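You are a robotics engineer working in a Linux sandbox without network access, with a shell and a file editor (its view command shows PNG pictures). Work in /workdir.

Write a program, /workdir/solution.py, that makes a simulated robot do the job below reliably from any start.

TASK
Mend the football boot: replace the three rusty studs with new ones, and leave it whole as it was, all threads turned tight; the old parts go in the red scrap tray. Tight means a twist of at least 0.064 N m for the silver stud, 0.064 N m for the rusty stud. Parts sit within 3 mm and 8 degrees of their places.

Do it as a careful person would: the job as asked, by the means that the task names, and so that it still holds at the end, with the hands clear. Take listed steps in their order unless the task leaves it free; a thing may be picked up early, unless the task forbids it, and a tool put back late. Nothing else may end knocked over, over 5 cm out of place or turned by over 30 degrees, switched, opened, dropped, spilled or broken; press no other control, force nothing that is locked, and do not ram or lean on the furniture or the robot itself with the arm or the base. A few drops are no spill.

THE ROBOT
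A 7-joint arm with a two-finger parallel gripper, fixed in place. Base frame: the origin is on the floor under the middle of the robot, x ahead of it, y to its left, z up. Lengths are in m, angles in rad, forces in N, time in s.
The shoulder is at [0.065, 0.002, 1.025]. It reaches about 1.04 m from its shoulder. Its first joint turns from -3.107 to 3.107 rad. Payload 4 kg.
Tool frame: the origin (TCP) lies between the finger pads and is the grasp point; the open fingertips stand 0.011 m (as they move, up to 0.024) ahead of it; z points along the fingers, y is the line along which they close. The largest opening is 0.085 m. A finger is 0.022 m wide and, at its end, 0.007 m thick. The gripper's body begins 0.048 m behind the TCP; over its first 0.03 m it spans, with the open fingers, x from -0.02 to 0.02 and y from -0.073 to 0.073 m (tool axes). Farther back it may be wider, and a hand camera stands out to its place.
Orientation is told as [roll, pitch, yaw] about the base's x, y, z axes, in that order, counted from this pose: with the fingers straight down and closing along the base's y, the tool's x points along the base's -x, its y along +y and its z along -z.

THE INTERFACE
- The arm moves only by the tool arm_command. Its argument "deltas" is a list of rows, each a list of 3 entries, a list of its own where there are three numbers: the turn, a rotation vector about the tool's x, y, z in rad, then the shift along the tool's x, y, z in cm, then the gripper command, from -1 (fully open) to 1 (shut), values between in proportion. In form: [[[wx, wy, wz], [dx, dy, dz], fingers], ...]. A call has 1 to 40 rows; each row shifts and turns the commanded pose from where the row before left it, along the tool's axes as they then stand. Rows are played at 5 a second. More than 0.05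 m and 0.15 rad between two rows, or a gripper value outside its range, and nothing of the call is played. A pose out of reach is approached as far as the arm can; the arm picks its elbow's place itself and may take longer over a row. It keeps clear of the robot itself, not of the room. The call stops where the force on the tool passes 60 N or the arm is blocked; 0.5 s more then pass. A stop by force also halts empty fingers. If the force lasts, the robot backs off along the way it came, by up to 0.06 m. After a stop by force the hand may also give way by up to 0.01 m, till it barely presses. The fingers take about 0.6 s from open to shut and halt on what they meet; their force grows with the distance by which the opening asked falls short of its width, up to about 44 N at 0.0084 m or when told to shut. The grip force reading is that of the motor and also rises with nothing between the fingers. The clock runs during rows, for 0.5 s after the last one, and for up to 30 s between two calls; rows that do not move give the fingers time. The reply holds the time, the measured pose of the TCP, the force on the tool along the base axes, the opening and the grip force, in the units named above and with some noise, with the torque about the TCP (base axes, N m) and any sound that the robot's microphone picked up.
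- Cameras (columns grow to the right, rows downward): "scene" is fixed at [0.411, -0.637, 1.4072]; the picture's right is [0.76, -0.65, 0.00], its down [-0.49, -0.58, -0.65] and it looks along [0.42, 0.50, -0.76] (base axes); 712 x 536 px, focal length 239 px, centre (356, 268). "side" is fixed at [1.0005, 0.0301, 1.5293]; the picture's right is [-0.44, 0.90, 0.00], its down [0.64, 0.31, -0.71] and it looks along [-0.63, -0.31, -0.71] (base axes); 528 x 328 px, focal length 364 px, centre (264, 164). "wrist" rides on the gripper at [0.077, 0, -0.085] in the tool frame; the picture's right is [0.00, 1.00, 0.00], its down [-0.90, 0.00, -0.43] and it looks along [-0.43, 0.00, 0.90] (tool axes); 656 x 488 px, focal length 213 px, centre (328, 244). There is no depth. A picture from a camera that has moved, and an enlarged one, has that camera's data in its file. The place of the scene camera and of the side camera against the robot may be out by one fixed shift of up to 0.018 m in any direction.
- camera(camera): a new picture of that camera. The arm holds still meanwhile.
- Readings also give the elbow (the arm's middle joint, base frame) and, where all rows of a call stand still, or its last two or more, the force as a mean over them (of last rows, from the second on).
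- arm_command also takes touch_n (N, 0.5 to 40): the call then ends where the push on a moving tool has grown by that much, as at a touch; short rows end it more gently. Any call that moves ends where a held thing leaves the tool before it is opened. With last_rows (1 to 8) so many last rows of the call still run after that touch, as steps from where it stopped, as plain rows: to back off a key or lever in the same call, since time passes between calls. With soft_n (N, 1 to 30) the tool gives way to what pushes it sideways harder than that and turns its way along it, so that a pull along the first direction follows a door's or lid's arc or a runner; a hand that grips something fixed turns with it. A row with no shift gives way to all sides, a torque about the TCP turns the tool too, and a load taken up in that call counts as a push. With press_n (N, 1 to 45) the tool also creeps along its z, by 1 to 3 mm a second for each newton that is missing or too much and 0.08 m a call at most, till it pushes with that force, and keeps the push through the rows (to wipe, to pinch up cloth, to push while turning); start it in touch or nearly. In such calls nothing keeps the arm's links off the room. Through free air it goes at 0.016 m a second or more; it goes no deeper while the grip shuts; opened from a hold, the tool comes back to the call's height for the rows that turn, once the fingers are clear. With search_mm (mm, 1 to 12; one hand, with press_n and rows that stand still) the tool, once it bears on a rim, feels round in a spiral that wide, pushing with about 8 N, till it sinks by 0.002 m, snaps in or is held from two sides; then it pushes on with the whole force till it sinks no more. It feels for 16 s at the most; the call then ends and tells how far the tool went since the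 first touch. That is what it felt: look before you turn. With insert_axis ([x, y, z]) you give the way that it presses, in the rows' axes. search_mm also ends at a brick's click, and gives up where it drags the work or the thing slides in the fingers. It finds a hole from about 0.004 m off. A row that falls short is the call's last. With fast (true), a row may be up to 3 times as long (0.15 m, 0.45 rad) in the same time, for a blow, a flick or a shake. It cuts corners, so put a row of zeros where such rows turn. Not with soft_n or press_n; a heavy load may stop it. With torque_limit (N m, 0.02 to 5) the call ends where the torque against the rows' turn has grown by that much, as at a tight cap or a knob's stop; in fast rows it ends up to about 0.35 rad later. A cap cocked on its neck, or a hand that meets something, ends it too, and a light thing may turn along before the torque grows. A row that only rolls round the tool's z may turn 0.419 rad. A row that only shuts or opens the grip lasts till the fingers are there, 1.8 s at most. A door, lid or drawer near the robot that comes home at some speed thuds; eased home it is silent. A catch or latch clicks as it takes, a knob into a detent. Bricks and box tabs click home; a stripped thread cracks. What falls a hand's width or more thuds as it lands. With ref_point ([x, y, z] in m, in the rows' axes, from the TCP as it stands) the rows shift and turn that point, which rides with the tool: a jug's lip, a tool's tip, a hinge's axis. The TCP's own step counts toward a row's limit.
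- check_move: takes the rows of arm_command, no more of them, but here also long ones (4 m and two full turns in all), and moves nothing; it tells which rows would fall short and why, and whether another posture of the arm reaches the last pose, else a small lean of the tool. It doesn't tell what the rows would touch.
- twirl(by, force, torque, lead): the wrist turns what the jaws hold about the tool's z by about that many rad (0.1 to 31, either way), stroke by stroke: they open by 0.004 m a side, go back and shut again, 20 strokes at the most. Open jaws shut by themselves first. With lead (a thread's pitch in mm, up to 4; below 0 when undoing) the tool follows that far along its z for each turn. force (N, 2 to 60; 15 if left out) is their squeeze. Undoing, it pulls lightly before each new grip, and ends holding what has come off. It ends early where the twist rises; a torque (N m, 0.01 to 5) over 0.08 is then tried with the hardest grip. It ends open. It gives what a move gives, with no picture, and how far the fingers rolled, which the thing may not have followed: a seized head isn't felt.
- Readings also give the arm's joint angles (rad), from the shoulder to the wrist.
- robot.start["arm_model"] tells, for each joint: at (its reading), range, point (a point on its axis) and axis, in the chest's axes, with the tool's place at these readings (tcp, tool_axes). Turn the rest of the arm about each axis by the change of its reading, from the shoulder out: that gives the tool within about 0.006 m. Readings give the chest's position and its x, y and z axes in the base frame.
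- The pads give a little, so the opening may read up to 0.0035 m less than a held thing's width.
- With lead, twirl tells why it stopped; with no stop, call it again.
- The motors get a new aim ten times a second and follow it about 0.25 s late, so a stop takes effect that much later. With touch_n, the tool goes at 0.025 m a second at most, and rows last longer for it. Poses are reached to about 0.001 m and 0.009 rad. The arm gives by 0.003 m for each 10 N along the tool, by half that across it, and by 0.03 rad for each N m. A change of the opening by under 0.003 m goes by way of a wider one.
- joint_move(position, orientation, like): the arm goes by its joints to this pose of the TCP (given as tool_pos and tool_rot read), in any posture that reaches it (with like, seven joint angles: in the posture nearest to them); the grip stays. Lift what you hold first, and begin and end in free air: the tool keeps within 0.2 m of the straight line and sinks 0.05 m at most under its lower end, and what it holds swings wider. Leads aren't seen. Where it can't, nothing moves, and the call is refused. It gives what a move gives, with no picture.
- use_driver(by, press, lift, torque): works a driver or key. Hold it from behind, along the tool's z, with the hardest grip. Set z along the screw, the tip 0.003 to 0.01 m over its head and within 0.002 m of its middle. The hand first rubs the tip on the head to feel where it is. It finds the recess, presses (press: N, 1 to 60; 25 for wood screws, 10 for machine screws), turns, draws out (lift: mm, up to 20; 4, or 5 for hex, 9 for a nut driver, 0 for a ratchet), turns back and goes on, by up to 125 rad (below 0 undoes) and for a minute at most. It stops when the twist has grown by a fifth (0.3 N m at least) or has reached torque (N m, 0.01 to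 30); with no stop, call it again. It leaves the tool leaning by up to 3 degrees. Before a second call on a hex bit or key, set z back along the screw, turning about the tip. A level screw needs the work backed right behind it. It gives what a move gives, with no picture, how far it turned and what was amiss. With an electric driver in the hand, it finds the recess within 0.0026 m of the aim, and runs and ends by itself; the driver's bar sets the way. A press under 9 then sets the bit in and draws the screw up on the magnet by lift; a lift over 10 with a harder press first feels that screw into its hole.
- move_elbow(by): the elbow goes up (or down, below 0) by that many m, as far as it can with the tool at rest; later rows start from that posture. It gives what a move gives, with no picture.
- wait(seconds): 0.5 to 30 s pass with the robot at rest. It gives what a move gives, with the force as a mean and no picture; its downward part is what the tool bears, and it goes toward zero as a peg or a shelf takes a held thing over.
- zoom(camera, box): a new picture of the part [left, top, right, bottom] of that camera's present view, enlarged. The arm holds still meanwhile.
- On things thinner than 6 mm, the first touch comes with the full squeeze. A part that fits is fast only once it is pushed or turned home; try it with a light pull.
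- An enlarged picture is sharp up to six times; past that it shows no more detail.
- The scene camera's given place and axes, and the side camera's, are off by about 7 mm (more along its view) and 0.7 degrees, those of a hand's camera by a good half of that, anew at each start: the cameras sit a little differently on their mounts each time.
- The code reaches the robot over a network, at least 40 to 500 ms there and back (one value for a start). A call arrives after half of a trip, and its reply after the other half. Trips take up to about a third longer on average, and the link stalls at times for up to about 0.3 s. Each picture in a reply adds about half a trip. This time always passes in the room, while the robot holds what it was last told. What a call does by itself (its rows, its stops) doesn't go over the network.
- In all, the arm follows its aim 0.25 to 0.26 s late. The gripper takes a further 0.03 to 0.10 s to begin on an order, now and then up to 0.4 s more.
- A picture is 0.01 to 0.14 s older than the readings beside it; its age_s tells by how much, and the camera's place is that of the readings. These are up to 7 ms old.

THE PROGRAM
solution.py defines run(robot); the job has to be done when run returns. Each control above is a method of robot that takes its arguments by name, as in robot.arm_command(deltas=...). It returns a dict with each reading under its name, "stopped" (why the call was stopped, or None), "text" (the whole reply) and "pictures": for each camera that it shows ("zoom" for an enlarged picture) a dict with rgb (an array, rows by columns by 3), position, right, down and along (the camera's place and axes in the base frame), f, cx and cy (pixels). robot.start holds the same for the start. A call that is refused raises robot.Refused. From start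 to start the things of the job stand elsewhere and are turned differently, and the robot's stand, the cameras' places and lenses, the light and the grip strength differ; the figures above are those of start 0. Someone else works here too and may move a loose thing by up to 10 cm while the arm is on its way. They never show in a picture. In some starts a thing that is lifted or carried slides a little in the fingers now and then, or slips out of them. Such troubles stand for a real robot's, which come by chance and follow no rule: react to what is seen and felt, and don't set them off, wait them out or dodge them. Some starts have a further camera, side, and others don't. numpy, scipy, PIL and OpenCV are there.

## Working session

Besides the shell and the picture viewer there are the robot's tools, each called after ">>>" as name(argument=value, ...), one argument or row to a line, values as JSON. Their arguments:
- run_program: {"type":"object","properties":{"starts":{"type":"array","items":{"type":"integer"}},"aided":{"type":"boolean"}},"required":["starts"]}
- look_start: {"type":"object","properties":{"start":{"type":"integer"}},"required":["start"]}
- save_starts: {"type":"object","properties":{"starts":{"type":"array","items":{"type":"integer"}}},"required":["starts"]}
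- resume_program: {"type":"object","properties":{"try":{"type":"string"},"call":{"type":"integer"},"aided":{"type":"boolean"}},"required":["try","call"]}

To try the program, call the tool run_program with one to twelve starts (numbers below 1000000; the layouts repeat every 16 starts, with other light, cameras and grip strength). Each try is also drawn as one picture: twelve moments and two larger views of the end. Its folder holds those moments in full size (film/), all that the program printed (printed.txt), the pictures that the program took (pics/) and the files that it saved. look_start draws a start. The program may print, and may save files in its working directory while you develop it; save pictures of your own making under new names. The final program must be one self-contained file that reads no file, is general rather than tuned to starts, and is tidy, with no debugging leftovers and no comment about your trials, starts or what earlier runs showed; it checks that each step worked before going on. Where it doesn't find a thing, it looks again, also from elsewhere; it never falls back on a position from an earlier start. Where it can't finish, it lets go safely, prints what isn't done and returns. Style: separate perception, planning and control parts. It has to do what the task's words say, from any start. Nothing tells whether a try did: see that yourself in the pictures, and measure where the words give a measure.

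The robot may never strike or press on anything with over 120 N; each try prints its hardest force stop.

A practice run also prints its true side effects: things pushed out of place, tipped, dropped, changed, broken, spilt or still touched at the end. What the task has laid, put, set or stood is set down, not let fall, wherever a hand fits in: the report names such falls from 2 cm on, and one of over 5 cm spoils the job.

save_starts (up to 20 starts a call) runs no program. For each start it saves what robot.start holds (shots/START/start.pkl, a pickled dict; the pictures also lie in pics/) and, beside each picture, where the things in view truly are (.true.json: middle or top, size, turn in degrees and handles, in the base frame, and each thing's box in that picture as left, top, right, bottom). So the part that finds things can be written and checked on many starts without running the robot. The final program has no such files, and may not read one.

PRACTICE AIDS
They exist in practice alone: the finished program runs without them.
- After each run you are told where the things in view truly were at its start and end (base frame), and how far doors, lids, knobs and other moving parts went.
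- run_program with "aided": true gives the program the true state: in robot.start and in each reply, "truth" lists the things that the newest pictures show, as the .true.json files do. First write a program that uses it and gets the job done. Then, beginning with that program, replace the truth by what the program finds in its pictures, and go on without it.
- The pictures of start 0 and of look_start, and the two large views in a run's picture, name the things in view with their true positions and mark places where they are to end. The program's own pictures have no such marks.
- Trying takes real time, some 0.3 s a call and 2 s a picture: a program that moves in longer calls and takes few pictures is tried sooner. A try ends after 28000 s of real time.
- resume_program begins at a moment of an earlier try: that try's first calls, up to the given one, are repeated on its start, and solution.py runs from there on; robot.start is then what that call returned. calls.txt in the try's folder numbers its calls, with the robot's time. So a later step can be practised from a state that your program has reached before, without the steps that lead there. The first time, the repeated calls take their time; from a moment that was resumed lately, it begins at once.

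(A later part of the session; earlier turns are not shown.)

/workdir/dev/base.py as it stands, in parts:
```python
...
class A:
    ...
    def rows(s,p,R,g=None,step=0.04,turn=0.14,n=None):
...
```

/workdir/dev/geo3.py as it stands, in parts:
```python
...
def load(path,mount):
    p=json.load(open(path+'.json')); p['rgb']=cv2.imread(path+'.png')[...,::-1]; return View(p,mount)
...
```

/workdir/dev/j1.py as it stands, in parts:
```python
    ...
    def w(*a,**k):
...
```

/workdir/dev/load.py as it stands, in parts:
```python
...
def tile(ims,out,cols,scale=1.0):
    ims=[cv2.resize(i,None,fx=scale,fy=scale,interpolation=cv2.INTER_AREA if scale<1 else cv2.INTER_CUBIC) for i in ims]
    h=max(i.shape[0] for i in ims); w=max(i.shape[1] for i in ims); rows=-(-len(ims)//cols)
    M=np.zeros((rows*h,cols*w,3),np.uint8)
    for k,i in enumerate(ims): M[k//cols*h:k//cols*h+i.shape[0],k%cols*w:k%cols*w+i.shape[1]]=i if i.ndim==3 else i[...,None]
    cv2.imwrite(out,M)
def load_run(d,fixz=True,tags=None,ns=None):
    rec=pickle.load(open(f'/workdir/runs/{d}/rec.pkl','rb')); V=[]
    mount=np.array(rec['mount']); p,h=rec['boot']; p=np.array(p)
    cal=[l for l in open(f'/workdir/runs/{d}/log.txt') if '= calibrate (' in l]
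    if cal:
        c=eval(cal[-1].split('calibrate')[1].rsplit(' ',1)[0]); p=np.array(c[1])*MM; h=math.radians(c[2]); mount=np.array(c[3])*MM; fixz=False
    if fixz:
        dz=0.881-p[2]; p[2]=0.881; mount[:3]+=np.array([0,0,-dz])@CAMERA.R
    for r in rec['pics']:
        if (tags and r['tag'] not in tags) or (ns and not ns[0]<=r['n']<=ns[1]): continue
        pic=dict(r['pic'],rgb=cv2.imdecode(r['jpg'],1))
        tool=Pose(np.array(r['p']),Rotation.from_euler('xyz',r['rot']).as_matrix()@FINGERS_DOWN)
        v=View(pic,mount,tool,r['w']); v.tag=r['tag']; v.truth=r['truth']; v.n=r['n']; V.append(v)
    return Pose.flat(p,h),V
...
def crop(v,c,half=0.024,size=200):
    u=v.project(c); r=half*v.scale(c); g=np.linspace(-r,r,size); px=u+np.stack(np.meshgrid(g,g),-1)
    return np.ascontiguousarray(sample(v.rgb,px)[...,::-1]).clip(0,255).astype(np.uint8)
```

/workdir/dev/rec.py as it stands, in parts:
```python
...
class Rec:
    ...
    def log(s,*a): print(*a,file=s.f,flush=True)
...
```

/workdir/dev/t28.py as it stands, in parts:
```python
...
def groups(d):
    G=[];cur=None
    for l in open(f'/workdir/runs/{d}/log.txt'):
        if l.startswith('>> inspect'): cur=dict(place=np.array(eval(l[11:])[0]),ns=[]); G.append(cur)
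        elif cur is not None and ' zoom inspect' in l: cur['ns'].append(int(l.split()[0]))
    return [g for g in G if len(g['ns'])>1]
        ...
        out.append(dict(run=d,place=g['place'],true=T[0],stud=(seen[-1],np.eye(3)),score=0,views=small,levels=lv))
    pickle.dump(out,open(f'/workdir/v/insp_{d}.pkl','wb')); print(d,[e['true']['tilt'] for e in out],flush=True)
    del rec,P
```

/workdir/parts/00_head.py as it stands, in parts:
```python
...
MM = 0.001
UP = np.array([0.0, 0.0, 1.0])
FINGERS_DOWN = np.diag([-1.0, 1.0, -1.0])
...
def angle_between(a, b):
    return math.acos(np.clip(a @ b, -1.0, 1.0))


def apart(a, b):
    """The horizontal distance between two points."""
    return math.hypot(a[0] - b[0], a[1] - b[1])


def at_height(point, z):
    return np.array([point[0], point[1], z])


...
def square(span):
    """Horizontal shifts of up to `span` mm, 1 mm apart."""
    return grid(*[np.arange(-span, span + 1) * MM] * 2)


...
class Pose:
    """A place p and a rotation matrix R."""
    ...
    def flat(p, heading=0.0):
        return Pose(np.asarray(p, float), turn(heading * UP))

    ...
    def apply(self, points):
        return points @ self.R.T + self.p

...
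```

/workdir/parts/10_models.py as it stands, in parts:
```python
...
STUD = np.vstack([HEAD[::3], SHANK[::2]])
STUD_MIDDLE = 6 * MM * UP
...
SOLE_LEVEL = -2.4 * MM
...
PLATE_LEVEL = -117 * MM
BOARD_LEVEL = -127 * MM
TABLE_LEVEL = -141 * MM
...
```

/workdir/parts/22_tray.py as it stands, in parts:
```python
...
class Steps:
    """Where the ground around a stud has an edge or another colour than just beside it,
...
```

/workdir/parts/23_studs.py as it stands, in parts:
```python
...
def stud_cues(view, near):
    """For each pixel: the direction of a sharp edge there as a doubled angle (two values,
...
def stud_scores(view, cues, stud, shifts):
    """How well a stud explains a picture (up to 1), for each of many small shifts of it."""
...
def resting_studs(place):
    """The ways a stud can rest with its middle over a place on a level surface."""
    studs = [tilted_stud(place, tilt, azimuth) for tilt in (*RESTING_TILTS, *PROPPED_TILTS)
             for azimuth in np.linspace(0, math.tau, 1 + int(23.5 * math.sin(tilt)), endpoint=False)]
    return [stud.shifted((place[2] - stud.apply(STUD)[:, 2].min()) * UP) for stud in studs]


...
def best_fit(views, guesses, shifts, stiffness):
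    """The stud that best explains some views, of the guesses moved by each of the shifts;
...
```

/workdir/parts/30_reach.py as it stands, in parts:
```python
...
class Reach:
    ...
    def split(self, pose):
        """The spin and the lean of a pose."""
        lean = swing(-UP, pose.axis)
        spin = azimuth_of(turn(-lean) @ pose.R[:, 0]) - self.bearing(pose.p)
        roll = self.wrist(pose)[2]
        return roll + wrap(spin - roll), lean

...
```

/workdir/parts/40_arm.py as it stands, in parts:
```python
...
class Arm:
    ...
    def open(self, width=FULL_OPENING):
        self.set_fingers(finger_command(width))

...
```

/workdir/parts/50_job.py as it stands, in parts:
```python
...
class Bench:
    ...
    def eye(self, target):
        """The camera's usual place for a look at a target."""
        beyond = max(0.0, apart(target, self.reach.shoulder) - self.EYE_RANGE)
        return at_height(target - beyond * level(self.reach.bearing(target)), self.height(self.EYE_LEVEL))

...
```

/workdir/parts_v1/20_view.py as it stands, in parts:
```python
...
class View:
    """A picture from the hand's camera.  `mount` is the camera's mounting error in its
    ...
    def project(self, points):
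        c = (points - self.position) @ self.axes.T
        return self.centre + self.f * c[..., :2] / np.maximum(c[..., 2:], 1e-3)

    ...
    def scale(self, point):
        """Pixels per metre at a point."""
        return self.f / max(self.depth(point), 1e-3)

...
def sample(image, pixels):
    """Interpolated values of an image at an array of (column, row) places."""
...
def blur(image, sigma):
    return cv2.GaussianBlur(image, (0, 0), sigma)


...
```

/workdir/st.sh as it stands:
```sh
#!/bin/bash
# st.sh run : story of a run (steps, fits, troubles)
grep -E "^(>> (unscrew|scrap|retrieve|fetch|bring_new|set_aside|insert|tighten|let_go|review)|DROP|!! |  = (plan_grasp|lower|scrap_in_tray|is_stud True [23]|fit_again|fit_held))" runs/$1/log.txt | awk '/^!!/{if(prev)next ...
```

```bash
cd /workdir && cat dev/t20.py dev/t29.py | head -80; ./st.sh 018_start66 150 | tail -n +150 | head -30
```

```text
exec(open('/workdir/dev/load.py').read())
def dataset():
    D=[]
    for f in sorted(glob.glob('/workdir/v/insp_*.pkl')):
        for e in pickle.load(open(f,'rb')):
            e['V']=[View(p,m,Pose(*t),w) for p,m,t,w in e['views']]; e['s']=Pose(*e['stud']); D.append(e)
    return D
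def feats(e):
    s=e['s']; F=[]
    for v in e['V']:
        cues=stud_cues(v,s.p); sc=stud_scores(v,cues,s,np.zeros((1,3)))[0]
        sh=square(12)[::2,::2].reshape(-1,3); sh=sh[np.linalg.norm(sh,axis=1)>4*MM]
        others=stud_scores(v,cues,s,sh)
        P,N=outline(v,s.apply(STUD),1*MM); px=v.project(P); k=v.scale(s.p)*MM
        en=np.linalg.norm(cues[...,:2],axis=2)
        out=np.mean([sample(en,px+N*d*k) for d in (2,3,4,5,6)])
        g=v.project(s.apply(STUD_MIDDLE))+square(14)[...,:2].reshape(-1,2)/MM*k; ins=covered(v,s.apply(HEAD),g,-1*k)
        rgb=sample(v.rgb,g[ins]); ring=np.median(sample(v.rgb,px+N*6*k),axis=0)
        F.append([sc,np.percentile(others,95),out,np.percentile(rgb.min(axis=1),98),np.percentile(rgb.max(axis=1),10),ring.min()])
    F=np.array(F); return np.r_[F[:,0].mean(),F[:,0].min(),F[:,1:].mean(axis=0)]
if __name__=='__main__':
    D=dataset()
    for e in D: e['f']=feats(e)
    T=sorted([e for e in D if e['true']],key=lambda e:e['score']); F=sorted([e for e in D if not e['true']],key=lambda e:-e['score'])
    np.set_printoptions(precision=2)
    print(len(T),len(F),'score min others outside bright dark ring')
    for e in T[:12]+F[:14]: print(e['run'][-2:],'T' if e['true'] else 'F',e['f'],round(math.degrees(angle_between(e['s'].axis,UP))))
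    for name,fn in dict(score=lambda f:f[0],peak=lambda f:f[0]-f[2],half=lambda f:f[0]-.5*f[3],outs=lambda f:f[0]-f[3]).items():
        t=np.sort([fn(e['f']) for e in T]); f=np.sort([fn(e['f']) for e in F])[::-1]; print(name,t[:6],np.median(t).round(2),f[:6])
    tile([crop(e['V'][0],e['s'].apply(STUD_MIDDLE),size=110) for e in T[:10]+F[:20]],'/workdir/v/a.png',10)
__name__='x'
exec(open('/workdir/dev/t20.py').read())
def entries():
    for f in sorted(glob.glob('/workdir/v/insp_*.pkl')):
        for e in pickle.load(open(f,'rb')):
            e['V']=[View(p,m,Pose(*t),w) for p,m,t,w in e['views']]; yield e
t0=time.time(); n=0; E=[]; fp=0
for k,e in enumerate(entries()):
    if len(sys.argv)>1 and not (e['true'] and e['true']['tilt']>3): continue
    s=fit_loose(e['V'],e['place'],e['levels']); n+=1
    if not e['true']:
        if s is not None: fp+=1; print('FALSE',e['run'],e['place'],round(math.degrees(angle_between(s.axis,UP))))
        continue
    if s is None: print('MISS',e['run'],e['true']); continue
    d=(s.apply(STUD_MIDDLE)-e['true']['centre'])/MM; dt=math.degrees(angle_between(s.axis,UP))-e['true']['tilt']; E.append([np.linalg.norm(d),abs(dt)])
    if np.linalg.norm(d)>2.5 or abs(dt)>6: print('OFF',e['run'],np.round(d,1),round(dt),e['true']['tilt'])
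print(n,'%.1fs each'%((time.time()-t0)/n),np.percentile(E,[50,90,100],axis=0))
>> fetch
is_stud True 3 0.47 chance 0.14 [738 18 751] tilt 39.6 true r d=[3 -72 -14] tilt 180
plan_grasp  lean 0.00 held [-0 0 23] clear 30 step 60 spare 55
fit_again 0.68 moved [0 0 0] [692 -241 767] tilt 0.0 true s d=[0 -0 1] tilt 0
fit_held 0.68 p [-1 0 24] was [-0 0 23] slant 0.005 was 0.000 [691 -239 798] tilt 0.3 true s d=[-1 0 -0] tilt 4
>> bring_new
fit_held 0.72 p [-1 0 25] was [-1 0 24] slant 0.002 was 0.005 [643 -12 926] tilt 0.2 true s d=[-1 0 -0] tilt 4
>> insert [3 3.142]
lower -2.2
fit_held 0.63 p [-1 -0 24] was [-1 0 25] slant 0.006 was 0.002 [644 -15 892] tilt 0.3 true s d=[-0 -0 0] tilt 0
>> let_go
>> tighten [3]
>> fetch
plan_grasp  lean 0.00 held [-0 -0 23] clear 15 step 17 spare 281
fit_again 0.74 moved [-0 0 0] [499 -92 767] tilt 0.0 true s d=[-0 -0 1] tilt 0
fit_held 0.81 p [-0 0 25] was [0 -0 23] slant 0.022 was 0.003 [499 -90 797] tilt 1.1 true s d=[0 0 0] tilt 2
>> bring_new
DROP silver slow from [116 -91 63] v [26 5 0] -> [('s' [140 -61 -114] 170 0.038)]
!! bring_new a move was stopped: the held thing left the tool (test)
>> fetch
is_stud True 3 0.72 chance 0.07 [543 -113 767] tilt 170.7 true s d=[-0 -0 0] tilt 170
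plan_grasp  lean 0.10 held [5 -0 22] clear 22 step -16 spare 23
fit_again 0.48 moved [1 -0 0] [740 18 751] tilt 38.0 true r d=[5 -72 -14] tilt 180
!! pick_up the hand touched something on its way to a stud
>> fetch
is_stud True 3 0.54 chance 0.22 [734 90 766] tilt 178.7 true r d=[-0 -0 0] tilt 180
is_stud True 3 0.49 chance 0.15 [739 18 750] tilt 37.0 true r d=[4 -72 -15] tilt 180
plan_grasp  lean 0.14 held [-6 0 22] clear 21 step -15 spare 28
fit_again 0.65 moved [-0 0 0] [739 18 750] tilt 38.0 true r d=[4 -72 -15] tilt 180
!! pick_up the hand touched something on its way to a stud
```

```bash
cd /workdir && cat > dev/t33.py <<'E'
# all inspections of a run (true and false) with the stud that was fitted -> v/insp_<run>.pkl
exec(open('/workdir/dev/load.py').read())
def groups(d):
    G=[];cur=None
    for l in open(f'/workdir/runs/{d}/log.txt'):
        if l.startswith('>> inspect'): cur=dict(place=np.array(eval(l[11:])[0]),ns=[],res=None); G.append(cur)
        elif cur is not None and ' zoom inspect' in l: cur['ns'].append(int(l.split()[0]))
        elif cur is not None and l.startswith('  = is_stud') and cur['res'] is None: w=l.split(); cur['res']=(w[2]=='True',float(w[5]),float(w[7]),np.array(eval(l[l.index('['):l.index(']')+1]))*MM)
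    return [g for g in G if len(g['ns'])>1 and g['res']]
for d in sys.argv[1:]:
    out=[]; rec=pickle.load(open(f'/workdir/runs/{d}/rec.pkl','rb')); P={r['n']:r for r in rec['pics']}
    cal=[l for l in open(f'/workdir/runs/{d}/log.txt') if '= calibrate (' in l]; c=eval(cal[-1].split('calibrate')[1].rsplit(' ',1)[0]); z=c[1][2]*MM; mount=np.array(c[3])*MM
    seen=[]; nf=0
    for g in groups(d):
        rs=[P[n] for n in g['ns']]; ok,sc,ch,mid=g['res']
        T=[t for r in rs for t in (r['truth'] or []) if 'stud' in t['name'] and apart(t['centre'],g['place'])<0.018 and abs(t['centre'][2]-g['place'][2])<0.04]
        if T:
            if any(np.linalg.norm(np.array(T[0]['centre'])-s)<0.002 for s in seen) or T[0]['tilt']<3: continue
            seen.append(np.array(T[0]['centre'])); at=seen[-1]
        else:
            if sc<0.38 or nf>=5: continue
            nf+=1; at=mid
        small=[]
        lv=[z+l for l in ((SOLE_LEVEL,) if g['place'][2]>0.85 else (TABLE_LEVEL,BOARD_LEVEL,PLATE_LEVEL))]
        for r in rs:
            tool=Pose(np.array(r['p']),Rotation.from_euler('xyz',r['rot']).as_matrix()@FINGERS_DOWN)
            v=View(dict(r['pic'],rgb=cv2.imdecode(r['jpg'],1)),mount,tool,r['w'])
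            u=np.round(v.project(at)).astype(int); x0,y0=np.clip(u-130,0,[656-260,488-260])
            small.append((dict(r['pic'],rgb=v.rgb[y0:y0+260,x0:x0+260].astype(np.uint8),cx=r['pic']['cx']-x0,cy=r['pic']['cy']-y0),mount,(v.tool.p,v.tool.R),r['w']))
        out.append(dict(run=d,place=g['place'],true=T[0] if T else None,stud=(at,np.eye(3)),score=sc,views=small,levels=lv))
    pickle.dump(out,open(f'/workdir/v/insp_{d}.pkl','wb')); print(d,[e['true']['tilt'] if e['true'] else 'F%.2f'%e['score'] for e in out],flush=True)
    del rec,P
E
ls -la runs/018_*/rec.pkl | awk '{print $5/1e6,$9}'; for d in runs/018_*; do python3 dev/t33.py $(basename $d); done
```

```text
118.818 runs/018_start62/rec.pkl
100.575 runs/018_start63/rec.pkl
78.6446 runs/018_start64/rec.pkl
74.1878 runs/018_start65/rec.pkl
272.213 runs/018_start66/rec.pkl
95.2213 runs/018_start69/rec.pkl
71.5129 runs/018_start70/rec.pkl
67.4009 runs/018_start72/rec.pkl
62.9241 runs/018_start76/rec.pkl
96.5487 runs/018_start77/rec.pkl
018_start62 [90, 90, 90, 90, 90, 90, 90, 90, 90]
018_start63 [90, 38, 'F0.47', 'F0.43', 'F0.49', 'F0.40', 'F0.42', 90, 90, 90, 90]
018_start64 [90, 90, 90, 90, 90, 90, 90]
018_start65 [90, 90, 90, 90, 90, 90, 90, 90, 90]
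018_start66 ['F0.49', 38, 'F0.45', 'F0.42', 'F0.43', 'F0.43', 90, 90, 180, 90, 90, 90, 90, 170, 90, 90, 90, 90, 90, 110, 90]
018_start69 [90, 90, 90, 90, 90, 'F0.42', 'F0.48', 'F0.49', 'F0.49', 90, 90, 'F0.40', 90, 90, 90]
018_start70 ['F0.39', 90, 90, 90, 90, 90, 90, 90, 90, 90, 90]
018_start72 [90, 110, 90, 90, 90, 90, 90]
018_start76 ['F0.39', 110, 90, 110, 90]
018_start77 [90, 38, 180, 90]
```

```bash
cd /workdir && cat > dev/t34.py <<'E'
__name__='x'
exec(open('/workdir/dev/t20.py').read())
out=pickle.load(open('/workdir/v/refit.pkl','rb')); done={o[0] for o in out}
for f in sorted(glob.glob('/workdir/v/insp_*.pkl')):
    if f in done: continue
    for k,e in enumerate(pickle.load(open(f,'rb'))):
        V=[View(p,m,Pose(*t),w) for p,m,t,w in e['views']]
        G=[s for z in e['levels'] for s in resting_studs(at_height(e['place'],z))]
        s,sc=best_fit(V,G,square(13),(0.1,0.1,0.1,0.4,0.4))
        out.append((f,k,s.p,s.R,sc))
    pickle.dump(out,open('/workdir/v/refit.pkl','wb'))
print('done')
E
nohup python3 dev/t34.py > v/t34.out 2>&1 &
cat > dev/t35.py <<'E'
__name__='x'
exec(open('/workdir/dev/t20.py').read())
ims=[]
for run in ('018_start66','018_start63','018_start69'):
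  for e in pickle.load(open(f'/workdir/v/insp_{run}.pkl','rb')):
    if (e['true'] is None and e['score']>0.465) or (e['true'] and e['true']['tilt'] in(38,180)):
        V=[View(p,m,Pose(*t),w) for p,m,t,w in e['views']]
        ims+=[crop(v,e['stud'][0],0.03,160) for v in V]+[np.zeros((160,160,3),np.uint8)]*(3-len(V))
tile(ims,'/workdir/v/a.png',6)
E
python3 dev/t35.py
```

```text
(no output)
```

View /workdir/v/a.png

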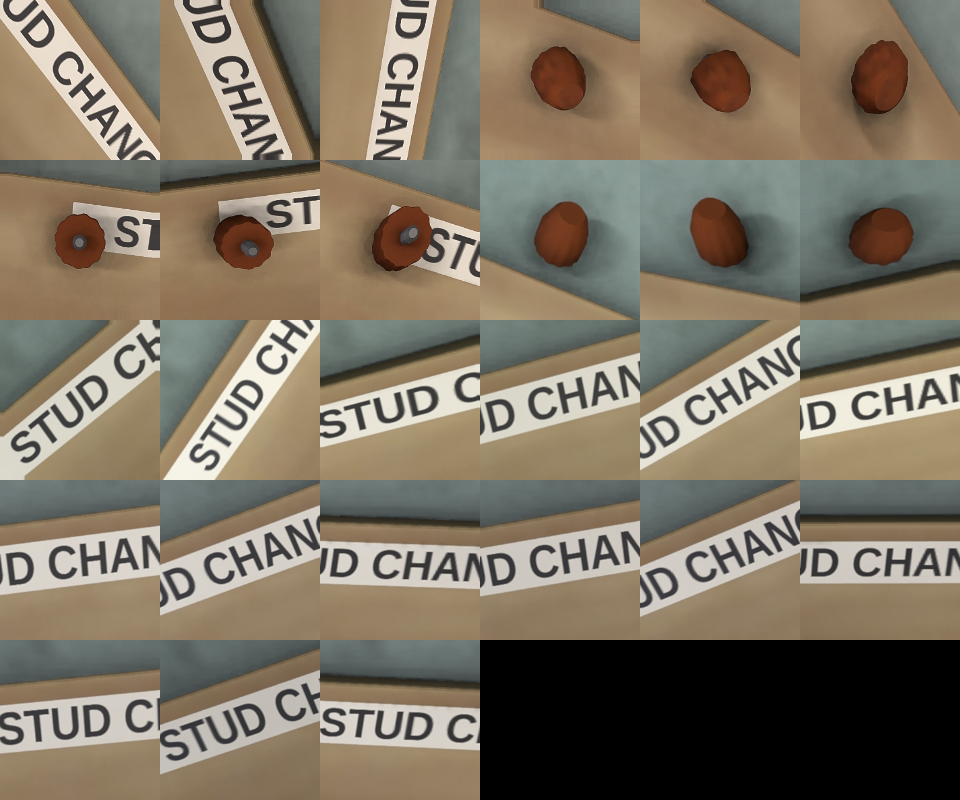

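```bash
cd /workdir && cat > dev/t36.py <<'E'
__name__='x'
exec(open('/workdir/dev/t20.py').read())
def flatness(views, stud, levels):
    middle = stud.apply(STUD_MIDDLE); best=(-1,0)
    around = square(12); around=around[np.linalg.norm(around,axis=2)<12*MM]
    for z in [l+d*MM for l in levels for d in (-1,0,1)]:
        pts=at_height(middle,z)+around
        P=[sample(blur(v.rgb.mean(axis=2),0.3*MM*v.scale(middle)),v.project(pts)) for v in views]
        best=max(best,(np.corrcoef(P).min(),z))
    return best
R=pickle.load(open('/workdir/v/refit.pkl','rb')); rows=[]; cur=None
for f,k,p,Rm,sc in R:
    if f!=cur: cur=f; D=pickle.load(open(f,'rb'))
    e=D[k]; V=[View(a,m,Pose(*t),w) for a,m,t,w in e['views']]; s=Pose(p,Rm)
    if not e['true'] and sc<0.38: continue
    sh=square(12)[::2,::2].reshape(-1,3); a=np.linalg.norm(sh,axis=1); S=np.array([stud_scores(x,stud_cues(x,s.p),s,sh) for x in V])
    fl=flatness(V,s,e['levels'])
    rows.append((f[-15:-4],k,e['true'] and (e['true']['name'][0],e['true']['tilt']),S[:,a.argmin()].mean(),np.percentile(S[:,a>4*MM],95,axis=1).mean(),fl[0],fl[1],round(math.degrees(angle_between(s.axis,UP))),len(V)))
pickle.dump(rows,open('/workdir/v/flat.pkl','wb'))
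T=[r for r in rows if r[2]]; F=[r for r in rows if not r[2]]
fmt=lambda r:'%s %d %s sc %.2f ch %.2f flat %.2f z %.3f tilt %d n %d'%r
print(len(T),len(F)); print('true, flattest'); [print(fmt(r)) for r in sorted(T,key=lambda r:-r[5])[:8]]
print('true, weakest'); [print(fmt(r)) for r in sorted(T,key=lambda r:r[3])[:12]]
print('false, strongest'); [print(fmt(r)) for r in sorted(F,key=lambda r:-r[3])[:22]]
E
sleep 420; cat v/t34.out
```

```text
(no output)
```

```bash
cd /workdir && ./st.sh 018_start62 150 | grep -n -B3 -A3 "touched something" | head -60
```

```text
12-is_stud True 3 0.76 chance 0.14 [669 -482 750] tilt 90.0 true r d=[-0 0 1] tilt 90
13-plan_grasp  lean 0.16 held [-4 -0 18] clear 22 step -14 spare 7
14-fit_again 0.74 moved [0 -0 0] [669 -482 750] tilt 90.0 true r d=[-0 0 1] tilt 90
15:!! pick_up the hand touched something on its way to a stud
16->> retrieve
17-scrap_in_tray
18-is_stud True 3 0.76 chance 0.14 [669 -482 750] tilt 89.4 true r d=[-0 0 1] tilt 90
19-plan_grasp  lean 0.16 held [4 0 18] clear 21 step -14 spare 7
20-fit_again 0.59 moved [0 -0 0] [669 -483 750] tilt 90.0 true r d=[-0 -0 1] tilt 90
21:!! pick_up the hand touched something on its way to a stud
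22->> retrieve
23-scrap_in_tray
24-is_stud True 3 0.77 chance 0.14 [669 -483 750] tilt 89.0 true r d=[-0 0 1] tilt 90
25-plan_grasp END lean 0.20 held [0 6 18] clear 23 step -15 spare 19
26-fit_again 0.66 moved [-0 0 0] [669 -482 750] tilt 90.0 true r d=[-0 0 1] tilt 90
27:!! pick_up the hand touched something on its way to a stud
28->> retrieve
29-scrap_in_tray
30-is_stud True 3 0.76 chance 0.14 [669 -482 750] tilt 89.0 true r d=[-0 0 1] tilt 90
31-plan_grasp  lean 0.57 held [10 -0 19] clear 10 step -13 spare 20
32-fit_again 0.51 moved [0 -0 0] [669 -483 750] tilt 90.0 true r d=[-0 -0 1] tilt 90
33:!! pick_up the hand touched something on its way to a stud
34->> retrieve
35-scrap_in_tray
36-is_stud True 3 0.76 chance 0.14 [669 -483 749] tilt 89.3 true r d=[-0 -0 0] tilt 90
37-plan_grasp  lean 0.57 held [-10 -0 19] clear 11 step -13 spare 19
38-fit_again 0.75 moved [0 0 0] [669 -482 749] tilt 90.0 true r d=[-0 0 0] tilt 90
39:!! pick_up the hand touched something on its way to a stud
40->> retrieve
41-scrap_in_tray
42-is_stud True 3 0.76 chance 0.14 [669 -482 750] tilt 89.3 true r d=[-0 0 1] tilt 90
43-plan_grasp  lean 0.19 held [10 -0 19] clear 19 step -15 spare 13
44-fit_again 0.53 moved [0 -0 0] [669 -483 750] tilt 90.0 true r d=[-0 -0 1] tilt 90
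45:!! pick_up the hand touched something on its way to a stud
46->> retrieve
47-scrap_in_tray
48-is_stud True 3 0.76 chance 0.14 [669 -482 750] tilt 89.9 true r d=[-0 0 1] tilt 90
49-plan_grasp  lean 0.19 held [-10 0 19] clear 19 step -15 spare 13
50-fit_again 0.73 moved [0 -0 0] [669 -482 750] tilt 90.0 true r d=[-0 0 1] tilt 90
51:!! pick_up the hand touched something on its way to a stud
52->> retrieve
53-scrap_in_tray
54-is_stud True 3 0.76 chance 0.14 [669 -482 750] tilt 89.0 true r d=[-0 0 1] tilt 90
55-plan_grasp  lean 0.72 held [-9 0 18] clear 10 step -15 spare 12
56-fit_again 0.67 moved [-0 -0 0] [669 -482 750] tilt 90.0 true r d=[-0 0 1] tilt 90
57:!! pick_up the hand touched something on its way to a stud
58->> unscrew [3]
59-fit_held 0.72 p [-2 -0 24] was [0 0 23] slant 0.002 was 0.000 [553 -432 929] tilt 0.4 true r d=[-1 0 0] tilt 0
60->> scrap
```

```bash
cd /workdir && cat v/t34.out; cat > dev/t37.py <<'E'
# Steps maps of the true lying studs of some runs
__name__='x'
exec(open('/workdir/dev/load.py').read())
def entries(d,want=None):
    G=[];cur=None
    for l in open(f'/workdir/runs/{d}/log.txt'):
        if l.startswith('>> inspect'): cur=dict(place=np.array(eval(l[11:])[0]),ns=[],res=None); G.append(cur)
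        elif cur is not None and ' zoom inspect' in l: cur['ns'].append(int(l.split()[0]))
        elif cur is not None and l.startswith('  = is_stud') and cur['res'] is None: w=l.split(); cur['res']=(w[2]=='True',np.array(eval(l[l.index('['):l.index(']')+1]))*MM,l)
    seen=[]; out=[]
    for g in G:
        if g['res'] and g['res'][0] and g['res'][1][2]<0.8 and all(apart(g['res'][1],s)>0.005 for s in seen) and float(g['res'][2].split()[5])>0.5: seen.append(g['res'][1]); out.append(g)
    rec=pickle.load(open(f'/workdir/runs/{d}/rec.pkl','rb')); P={r['n']:r for r in rec['pics']}
    cal=[l for l in open(f'/workdir/runs/{d}/log.txt') if '= calibrate (' in l]; c=eval(cal[-1].split('calibrate')[1].rsplit(' ',1)[0]); z=c[1][2]*MM; mount=np.array(c[3])*MM
    E=[]
    for g in out:
        V=[]
        for n in g['ns']:
            r=P[n]; tool=Pose(np.array(r['p']),Rotation.from_euler('xyz',r['rot']).as_matrix()@FINGERS_DOWN)
            V.append(View(dict(r['pic'],rgb=cv2.imdecode(r['jpg'],1)),mount,tool,r['w']))
        mid=g['res'][1]
        lv=min((z+l for l in (TABLE_LEVEL,BOARD_LEVEL,PLATE_LEVEL)),key=lambda l:abs(l+0.011-mid[2]))
        s,sc=best_fit(V,resting_studs(at_height(mid,lv)),square(3),(0.1,0.1,0.1,0.4,0.4))
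        E.append(dict(run=d,boot=(np.array(c[1])*MM,math.radians(c[2])),stud=(s.p,s.R),views=[(dict(v.picture,rgb=v.rgb.astype(np.uint8)),mount,(v.tool.p,v.tool.R),v.opening) for v in V]))
    return E
E=[]
for d in sys.argv[1:]:
    E+=entries(d); print(d,len(E),flush=True)
pickle.dump(E,open('/workdir/v/steps.pkl','wb'))
E
python3 dev/t37.py 018_start62 018_start65 018_start69 018_start77 018_start63
```

```text
018_start62 14
018_start65 29
018_start69 42
018_start77 49
018_start63 58
```

```bash
cd /workdir && cat > dev/t38.py <<'E'
__name__='x'
exec(open('/workdir/dev/load.py').read())
E=pickle.load(open('/workdir/v/steps.pkl','rb')); ims=[]
for n,e in enumerate(E):
    s=Pose(*e['stud']); boot=Pose.flat(*e['boot'])
    V=[View(p,m,Pose(*t),w) for p,m,t,w in e['views']]
    st=Steps(V[0],s,boot.p[2]+PLATE_LEVEL)
    near=st.distances[60-16:60+17,60-16:60+17].min()
    if near>0: continue
    pts=at_height(st.middle,s.apply(STUD)[:,2].min())+square(60)
    im=np.ascontiguousarray(sample(V[0].rgb,V[0].project(pts))[...,::-1]).clip(0,255).astype(np.uint8)
    m=im.copy(); m[st.distances<0]=m[st.distances<0]//2+np.array([127,0,127],np.uint8)
    cv2.putText(im,f"{n} {e['run'][-2:]} z{s.apply(STUD)[:,2].min()*1000:.0f}",(2,10),0,0.35,(255,255,255))
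    ims.append(np.hstack([im,m]))
print(len(ims)); tile(ims,'/workdir/v/a.png',4,1.0)
E
python3 dev/t38.py; cat v/t34.out
```

```text
23
done
```

View /workdir/v/a.png

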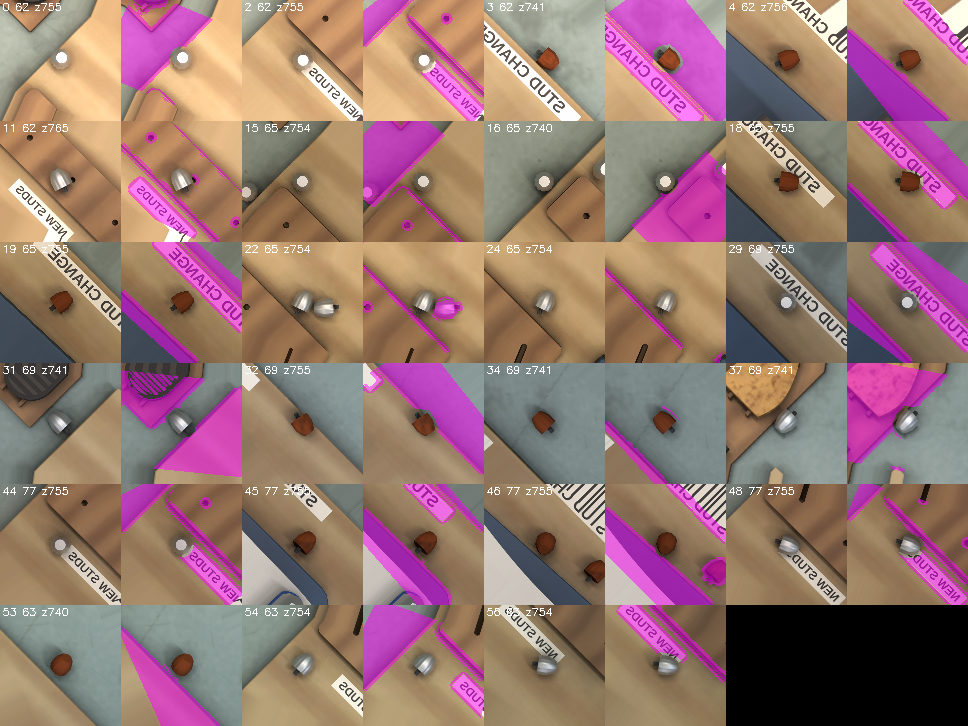

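```bash
cd /workdir && time python3 dev/t36.py; ls runs/018_start69; python3 - <<'E'
import json,glob
f=sorted(glob.glob('/workdir/shots/5/pics/*.true.json')); 
seen={}
for x in f:
    for t in json.load(open(x)) if isinstance(json.load(open(x)),list) else json.load(open(x)).get('things',[]): seen[t['name']+str(t.get('centre',t.get('top')))]=t
for t in seen.values(): print({k:v for k,v in t.items() if k not in('box',)})
E
```

```text
231 42
true, flattest
016_start43 2 ('s', 0) sc 0.69 ch 0.09 flat 0.90 z 0.764 tilt 0 n 3
015_start41 2 ('s', 0) sc 0.69 ch 0.09 flat 0.90 z 0.765 tilt 1 n 3
015_start38 1 ('s', 0) sc 0.70 ch 0.09 flat 0.89 z 0.764 tilt 0 n 3
015_start35 0 ('s', 0) sc 0.68 ch 0.10 flat 0.89 z 0.764 tilt 0 n 3
016_start57 2 ('s', 0) sc 0.73 ch 0.11 flat 0.87 z 0.765 tilt 1 n 3
017_start53 1 ('s', 90) sc 0.54 ch 0.21 flat 0.87 z 0.755 tilt 89 n 3
018_start69 9 ('s', 90) sc 0.64 ch 0.15 flat 0.85 z 0.754 tilt 90 n 3
016_start57 4 ('s', 0) sc 0.67 ch 0.08 flat 0.84 z 0.764 tilt 0 n 3
true, weakest
018_start66 15 ('s', 90) sc 0.37 ch 0.11 flat 0.82 z 0.754 tilt 88 n 3
017_start60 2 ('r', 113) sc 0.42 ch 0.17 flat 0.05 z 0.766 tilt 112 n 3
017_start60 1 ('r', 114) sc 0.44 ch 0.16 flat 0.52 z 0.764 tilt 59 n 3
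017_start60 3 ('r', 114) sc 0.45 ch 0.16 flat 0.44 z 0.764 tilt 58 n 3
018_start69 12 ('s', 90) sc 0.46 ch 0.11 flat 0.73 z 0.755 tilt 89 n 3
018_start76 1 ('s', 110) sc 0.47 ch 0.08 flat 0.32 z 0.766 tilt 109 n 3
017_start51 9 ('r', 110) sc 0.47 ch 0.12 flat 0.26 z 0.753 tilt 110 n 3
016_start37 3 ('s', 90) sc 0.48 ch 0.11 flat 0.60 z 0.766 tilt 90 n 3
017_start61 6 ('s', 110) sc 0.49 ch 0.09 flat -0.06 z 0.765 tilt 109 n 3
017_start61 9 ('s', 110) sc 0.50 ch 0.07 flat 0.11 z 0.741 tilt 110 n 3
018_start70 9 ('s', 90) sc 0.51 ch 0.09 flat 0.77 z 0.755 tilt 90 n 3
017_start60 5 ('s', 38) sc 0.51 ch 0.07 flat 0.39 z 0.766 tilt 38 n 3
false, strongest
018_start66 0 None sc 0.58 ch 0.17 flat 0.78 z 0.756 tilt 14 n 3
016_start36 16 None sc 0.51 ch 0.29 flat 0.94 z 0.755 tilt 27 n 3
018_start69 8 None sc 0.51 ch 0.27 flat 0.96 z 0.755 tilt 37 n 3
015_start45 16 None sc 0.50 ch 0.26 flat 0.63 z 0.755 tilt 23 n 3
016_start36 10 None sc 0.50 ch 0.20 flat 0.72 z 0.755 tilt 34 n 3
016_start48 4 None sc 0.50 ch 0.25 flat 0.83 z 0.754 tilt 36 n 3
018_start63 4 None sc 0.50 ch 0.22 flat 0.99 z 0.755 tilt 20 n 3
016_start36 23 None sc 0.49 ch 0.30 flat 0.90 z 0.755 tilt 25 n 3
015_start45 12 None sc 0.49 ch 0.25 flat 0.90 z 0.756 tilt 23 n 3
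018_start69 6 None sc 0.49 ch 0.23 flat 0.98 z 0.755 tilt 36 n 3
016_start36 18 None sc 0.49 ch 0.26 flat 0.89 z 0.755 tilt 41 n 3
016_start48 28 None sc 0.49 ch 0.26 flat 0.68 z 0.754 tilt 23 n 3
018_start69 7 None sc 0.49 ch 0.21 flat 0.93 z 0.755 tilt 18 n 3
016_start48 3 None sc 0.48 ch 0.27 flat 0.83 z 0.754 tilt 34 n 3
016_start36 15 None sc 0.48 ch 0.18 flat 0.93 z 0.756 tilt 32 n 3
015_start45 13 None sc 0.47 ch 0.22 flat 0.79 z 0.756 tilt 38 n 3
016_start36 13 None sc 0.47 ch 0.23 flat 0.66 z 0.755 tilt 34 n 3
016_start48 6 None sc 0.46 ch 0.27 flat 0.87 z 0.755 tilt 25 n 3
018_start63 2 None sc 0.46 ch 0.29 flat 0.83 z 0.754 tilt 27 n 3
016_start48 7 None sc 0.45 ch 0.23 flat 0.93 z 0.755 tilt 31 n 3
016_start48 5 None sc 0.44 ch 0.23 flat 0.94 z 0.755 tilt 31 n 3
018_start66 2 None sc 0.44 ch 0.22 flat 0.89 z 0.755 tilt 25 n 3
calls.txt
film
film.png
log.txt
pics
printed.txt
rec.pkl
solution.py
{'name': 'silver stud', 'centre': [0.409, -0.474, 0.766], 'size': [0.019, 0.019, 0.024], 'yaw': 8.0, 'tilt': 0, 'foot_top_z': [0.754, 0.778]}
{'name': 'silver stud', 'centre': [0.132, -0.704, 0.749], 'size': [0.019, 0.019, 0.024], 'yaw': 136.0, 'tilt': 90, 'foot_top_z': [0.738, 0.761]}
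{'name': 'silver stud', 'centre': [0.178, -0.395, 0.766], 'size': [0.019, 0.019, 0.024], 'yaw': -79.0, 'tilt': 0, 'foot_top_z': [0.754, 0.778]}
{'name': 'silver stud', 'centre': [0.298, -0.472, 0.887], 'size': [0.019, 0.019, 0.024], 'yaw': -135.0, 'tilt': 0, 'foot_top_z': [0.875, 0.899]}
{'name': 'silver stud', 'centre': [0.402, -0.312, 0.887], 'size': [0.019, 0.019, 0.024], 'yaw': -135.0, 'tilt': 0, 'foot_top_z': [0.875, 0.899]}
{'name': 'silver stud', 'centre': [0.431, -0.34, 0.887], 'size': [0.019, 0.019, 0.024], 'yaw': -135.0, 'tilt': 0, 'foot_top_z': [0.875, 0.899]}
{'name': 'rusty stud', 'centre': [0.303, -0.397, 0.887], 'size': [0.019, 0.019, 0.024], 'yaw': -135.0, 'tilt': 0, 'foot_top_z': [0.875, 0.899]}
{'name': 'rusty stud', 'centre': [0.346, -0.44, 0.887], 'size': [0.019, 0.019, 0.024], 'yaw': -135.0, 'tilt': 0, 'foot_top_z': [0.875, 0.899]}
{'name': 'rusty stud', 'centre': [0.269, -0.443, 0.887], 'size': [0.019, 0.019, 0.024], 'yaw': -135.0, 'tilt': 0, 'foot_top_z': [0.875, 0.899]}
{'name': 'scrap tray', 'top': [0.516, -0.198, 0.758], 'size': [0.124, 0.104], 'yaw': -135.0}
{'name': 'football boot', 'centre': [0.35, -0.392, 0.817], 'size': [0.28, 0.12, 0.127], 'yaw': -135.0, 'tilt': 0, 'foot_top_z': [0.754, 0.881]}
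real	0m30.911s
user	0m29.406s
sys	0m1.636s
```

```bash
cd /workdir && cat > dev/t36.py <<'E'
__name__='x'
exec(open('/workdir/dev/t20.py').read())
def flatness(views, stud, levels, rad, slack):
    middle = stud.apply(STUD_MIDDLE); best=-1
    for z in levels:
        P=[sample(blur(v.rgb.mean(axis=2),0.3*MM*v.scale(middle)),v.project(at_height(middle,z)+square(2*(rad+slack))/2)) for v in views]
        s=2*slack; core=P[0][s:-s,s:-s]
        best=max(best,min(cv2.matchTemplate(p,core,cv2.TM_CCOEFF_NORMED).max() for p in P[1:]))
    return best
R=pickle.load(open('/workdir/v/refit.pkl','rb')); rows=[]; cur=None
for f,k,p,Rm,sc in R:
    if f!=cur: cur=f; D=pickle.load(open(f,'rb'))
    e=D[k]; V=[View(a,m,Pose(*t),w) for a,m,t,w in e['views']]; s=Pose(p,Rm)
    if not e['true'] and sc<0.42: continue
    if e['true'] and sc>0.64: continue
    sh=square(12)[::2,::2].reshape(-1,3); a=np.linalg.norm(sh,axis=1); S=np.array([stud_scores(x,stud_cues(x,s.p),s,sh) for x in V])
    fl=[flatness(V,s,e['levels'],*o) for o in ((8,1),(8,2),(11,2))]
    rows.append((f[-15:-4],k,e['true'] and (e['true']['name'][0],e['true']['tilt']),S[:,a.argmin()].mean(),np.percentile(S[:,a>4*MM],95,axis=1).mean(),*fl,round(math.degrees(angle_between(s.axis,UP))),len(V)))
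T=[r for r in rows if r[2]]; F=[r for r in rows if not r[2]]
fmt=lambda r:'%s %d %s sc %.2f ch %.2f flat %.2f %.2f %.2f tilt %d n %d'%r
print(len(T),len(F)); print('true, flattest'); [print(fmt(r)) for r in sorted(T,key=lambda r:-r[6])[:8]]
print('false, least flat'); [print(fmt(r)) for r in sorted(F,key=lambda r:r[6])[:8]]
E
python3 dev/t36.py; grep -n "side eff\|filler" -r runs/018_start69/printed.txt runs/018_start69/calls.txt | head
```

```text
113 32
true, flattest
017_start53 1 ('s', 90) sc 0.54 ch 0.21 flat 0.93 0.93 0.90 tilt 89 n 3
016_start37 2 ('s', 90) sc 0.57 ch 0.17 flat 0.92 0.92 0.90 tilt 89 n 3
018_start69 0 ('s', 90) sc 0.58 ch 0.20 flat 0.92 0.92 0.91 tilt 90 n 3
016_start42 5 ('s', 90) sc 0.60 ch 0.15 flat 0.83 0.89 0.88 tilt 89 n 3
018_start66 12 ('s', 90) sc 0.59 ch 0.11 flat 0.80 0.88 0.84 tilt 90 n 3
017_start51 4 ('s', 90) sc 0.55 ch 0.10 flat 0.84 0.88 0.87 tilt 90 n 3
018_start66 20 ('s', 90) sc 0.59 ch 0.14 flat 0.82 0.88 0.88 tilt 90 n 3
017_start61 3 ('s', 90) sc 0.61 ch 0.14 flat 0.80 0.88 0.90 tilt 90 n 3
false, least flat
016_start36 3 None sc 0.43 ch 0.21 flat 0.87 0.87 0.90 tilt 21 n 3
018_start66 0 None sc 0.58 ch 0.17 flat 0.92 0.92 0.81 tilt 14 n 3
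018_start66 5 None sc 0.43 ch 0.21 flat 0.94 0.94 0.95 tilt 35 n 3
016_start48 3 None sc 0.48 ch 0.27 flat 0.95 0.95 0.82 tilt 34 n 3
016_start36 26 None sc 0.43 ch 0.15 flat 0.95 0.95 0.95 tilt 38 n 3
018_start66 2 None sc 0.44 ch 0.22 flat 0.95 0.95 0.96 tilt 25 n 3
016_start48 8 None sc 0.42 ch 0.24 flat 0.95 0.95 0.96 tilt 26 n 3
018_start69 6 None sc 0.49 ch 0.23 flat 0.96 0.96 0.96 tilt 36 n 3
```

```bash
cd /workdir && ./st.sh 018_start69 150 | grep -n -B8 -A12 "197 -783" | head -70; ls runs/018_start69/film
```

```text
82-fit_held 0.68 p [-1 -0 23] was [-1 -0 24] slant 0.004 was 0.007 [338 -429 924] tilt 0.2 true s d=[-1 1 -0] tilt 3
83->> insert [3 2.094]
84-lower -1.4
85-fit_held 0.67 p [-2 -0 23] was [-1 -0 23] slant 0.001 was 0.004 [338 -430 891] tilt 0.3 true s d=[-0 0 -0] tilt 0
86->> let_go
87->> tighten [3]
88->> fetch
89-plan_grasp  lean 0.80 held [0 0 25] clear 24 step -21 spare 116
90:fit_again 0.60 moved [-0 -0 0] [197 -783 750] tilt 90.0 true s d=[-0 0 1] tilt 90
91-!! pick_up the hand touched something on its way to a stud
92->> fetch
93-is_stud True 3 0.63 chance 0.13 [198 -783 749] tilt 89.9 true s d=[0 0 0] tilt 90
94-plan_grasp END lean 0.55 held [0 -6 21] clear 30 step -5 spare 24
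95-fit_again 0.64 moved [-0 0 0] [198 -783 749] tilt 90.0 true s d=[0 0 0] tilt 90
96->> bring_new
97->> set_aside
98-lower 0.1
99->> let_go
100-is_stud True 3 0.55 chance 0.10 [196 -672 763] tilt 92.7 true s d=[-0 0 0] tilt 90
101->> fetch
102-plan_grasp  lean 0.90 held [-0 -0 25] clear 26 step 19 spare 46
00_0s.png
01_56s.png
02_105s.png
03_372s.png
04_562s.png
05_998s.png
06_1272s.png
07_1705s.png
08_1824s.png
09_2241s.png
10_2556s.png
11_2898s.png
```

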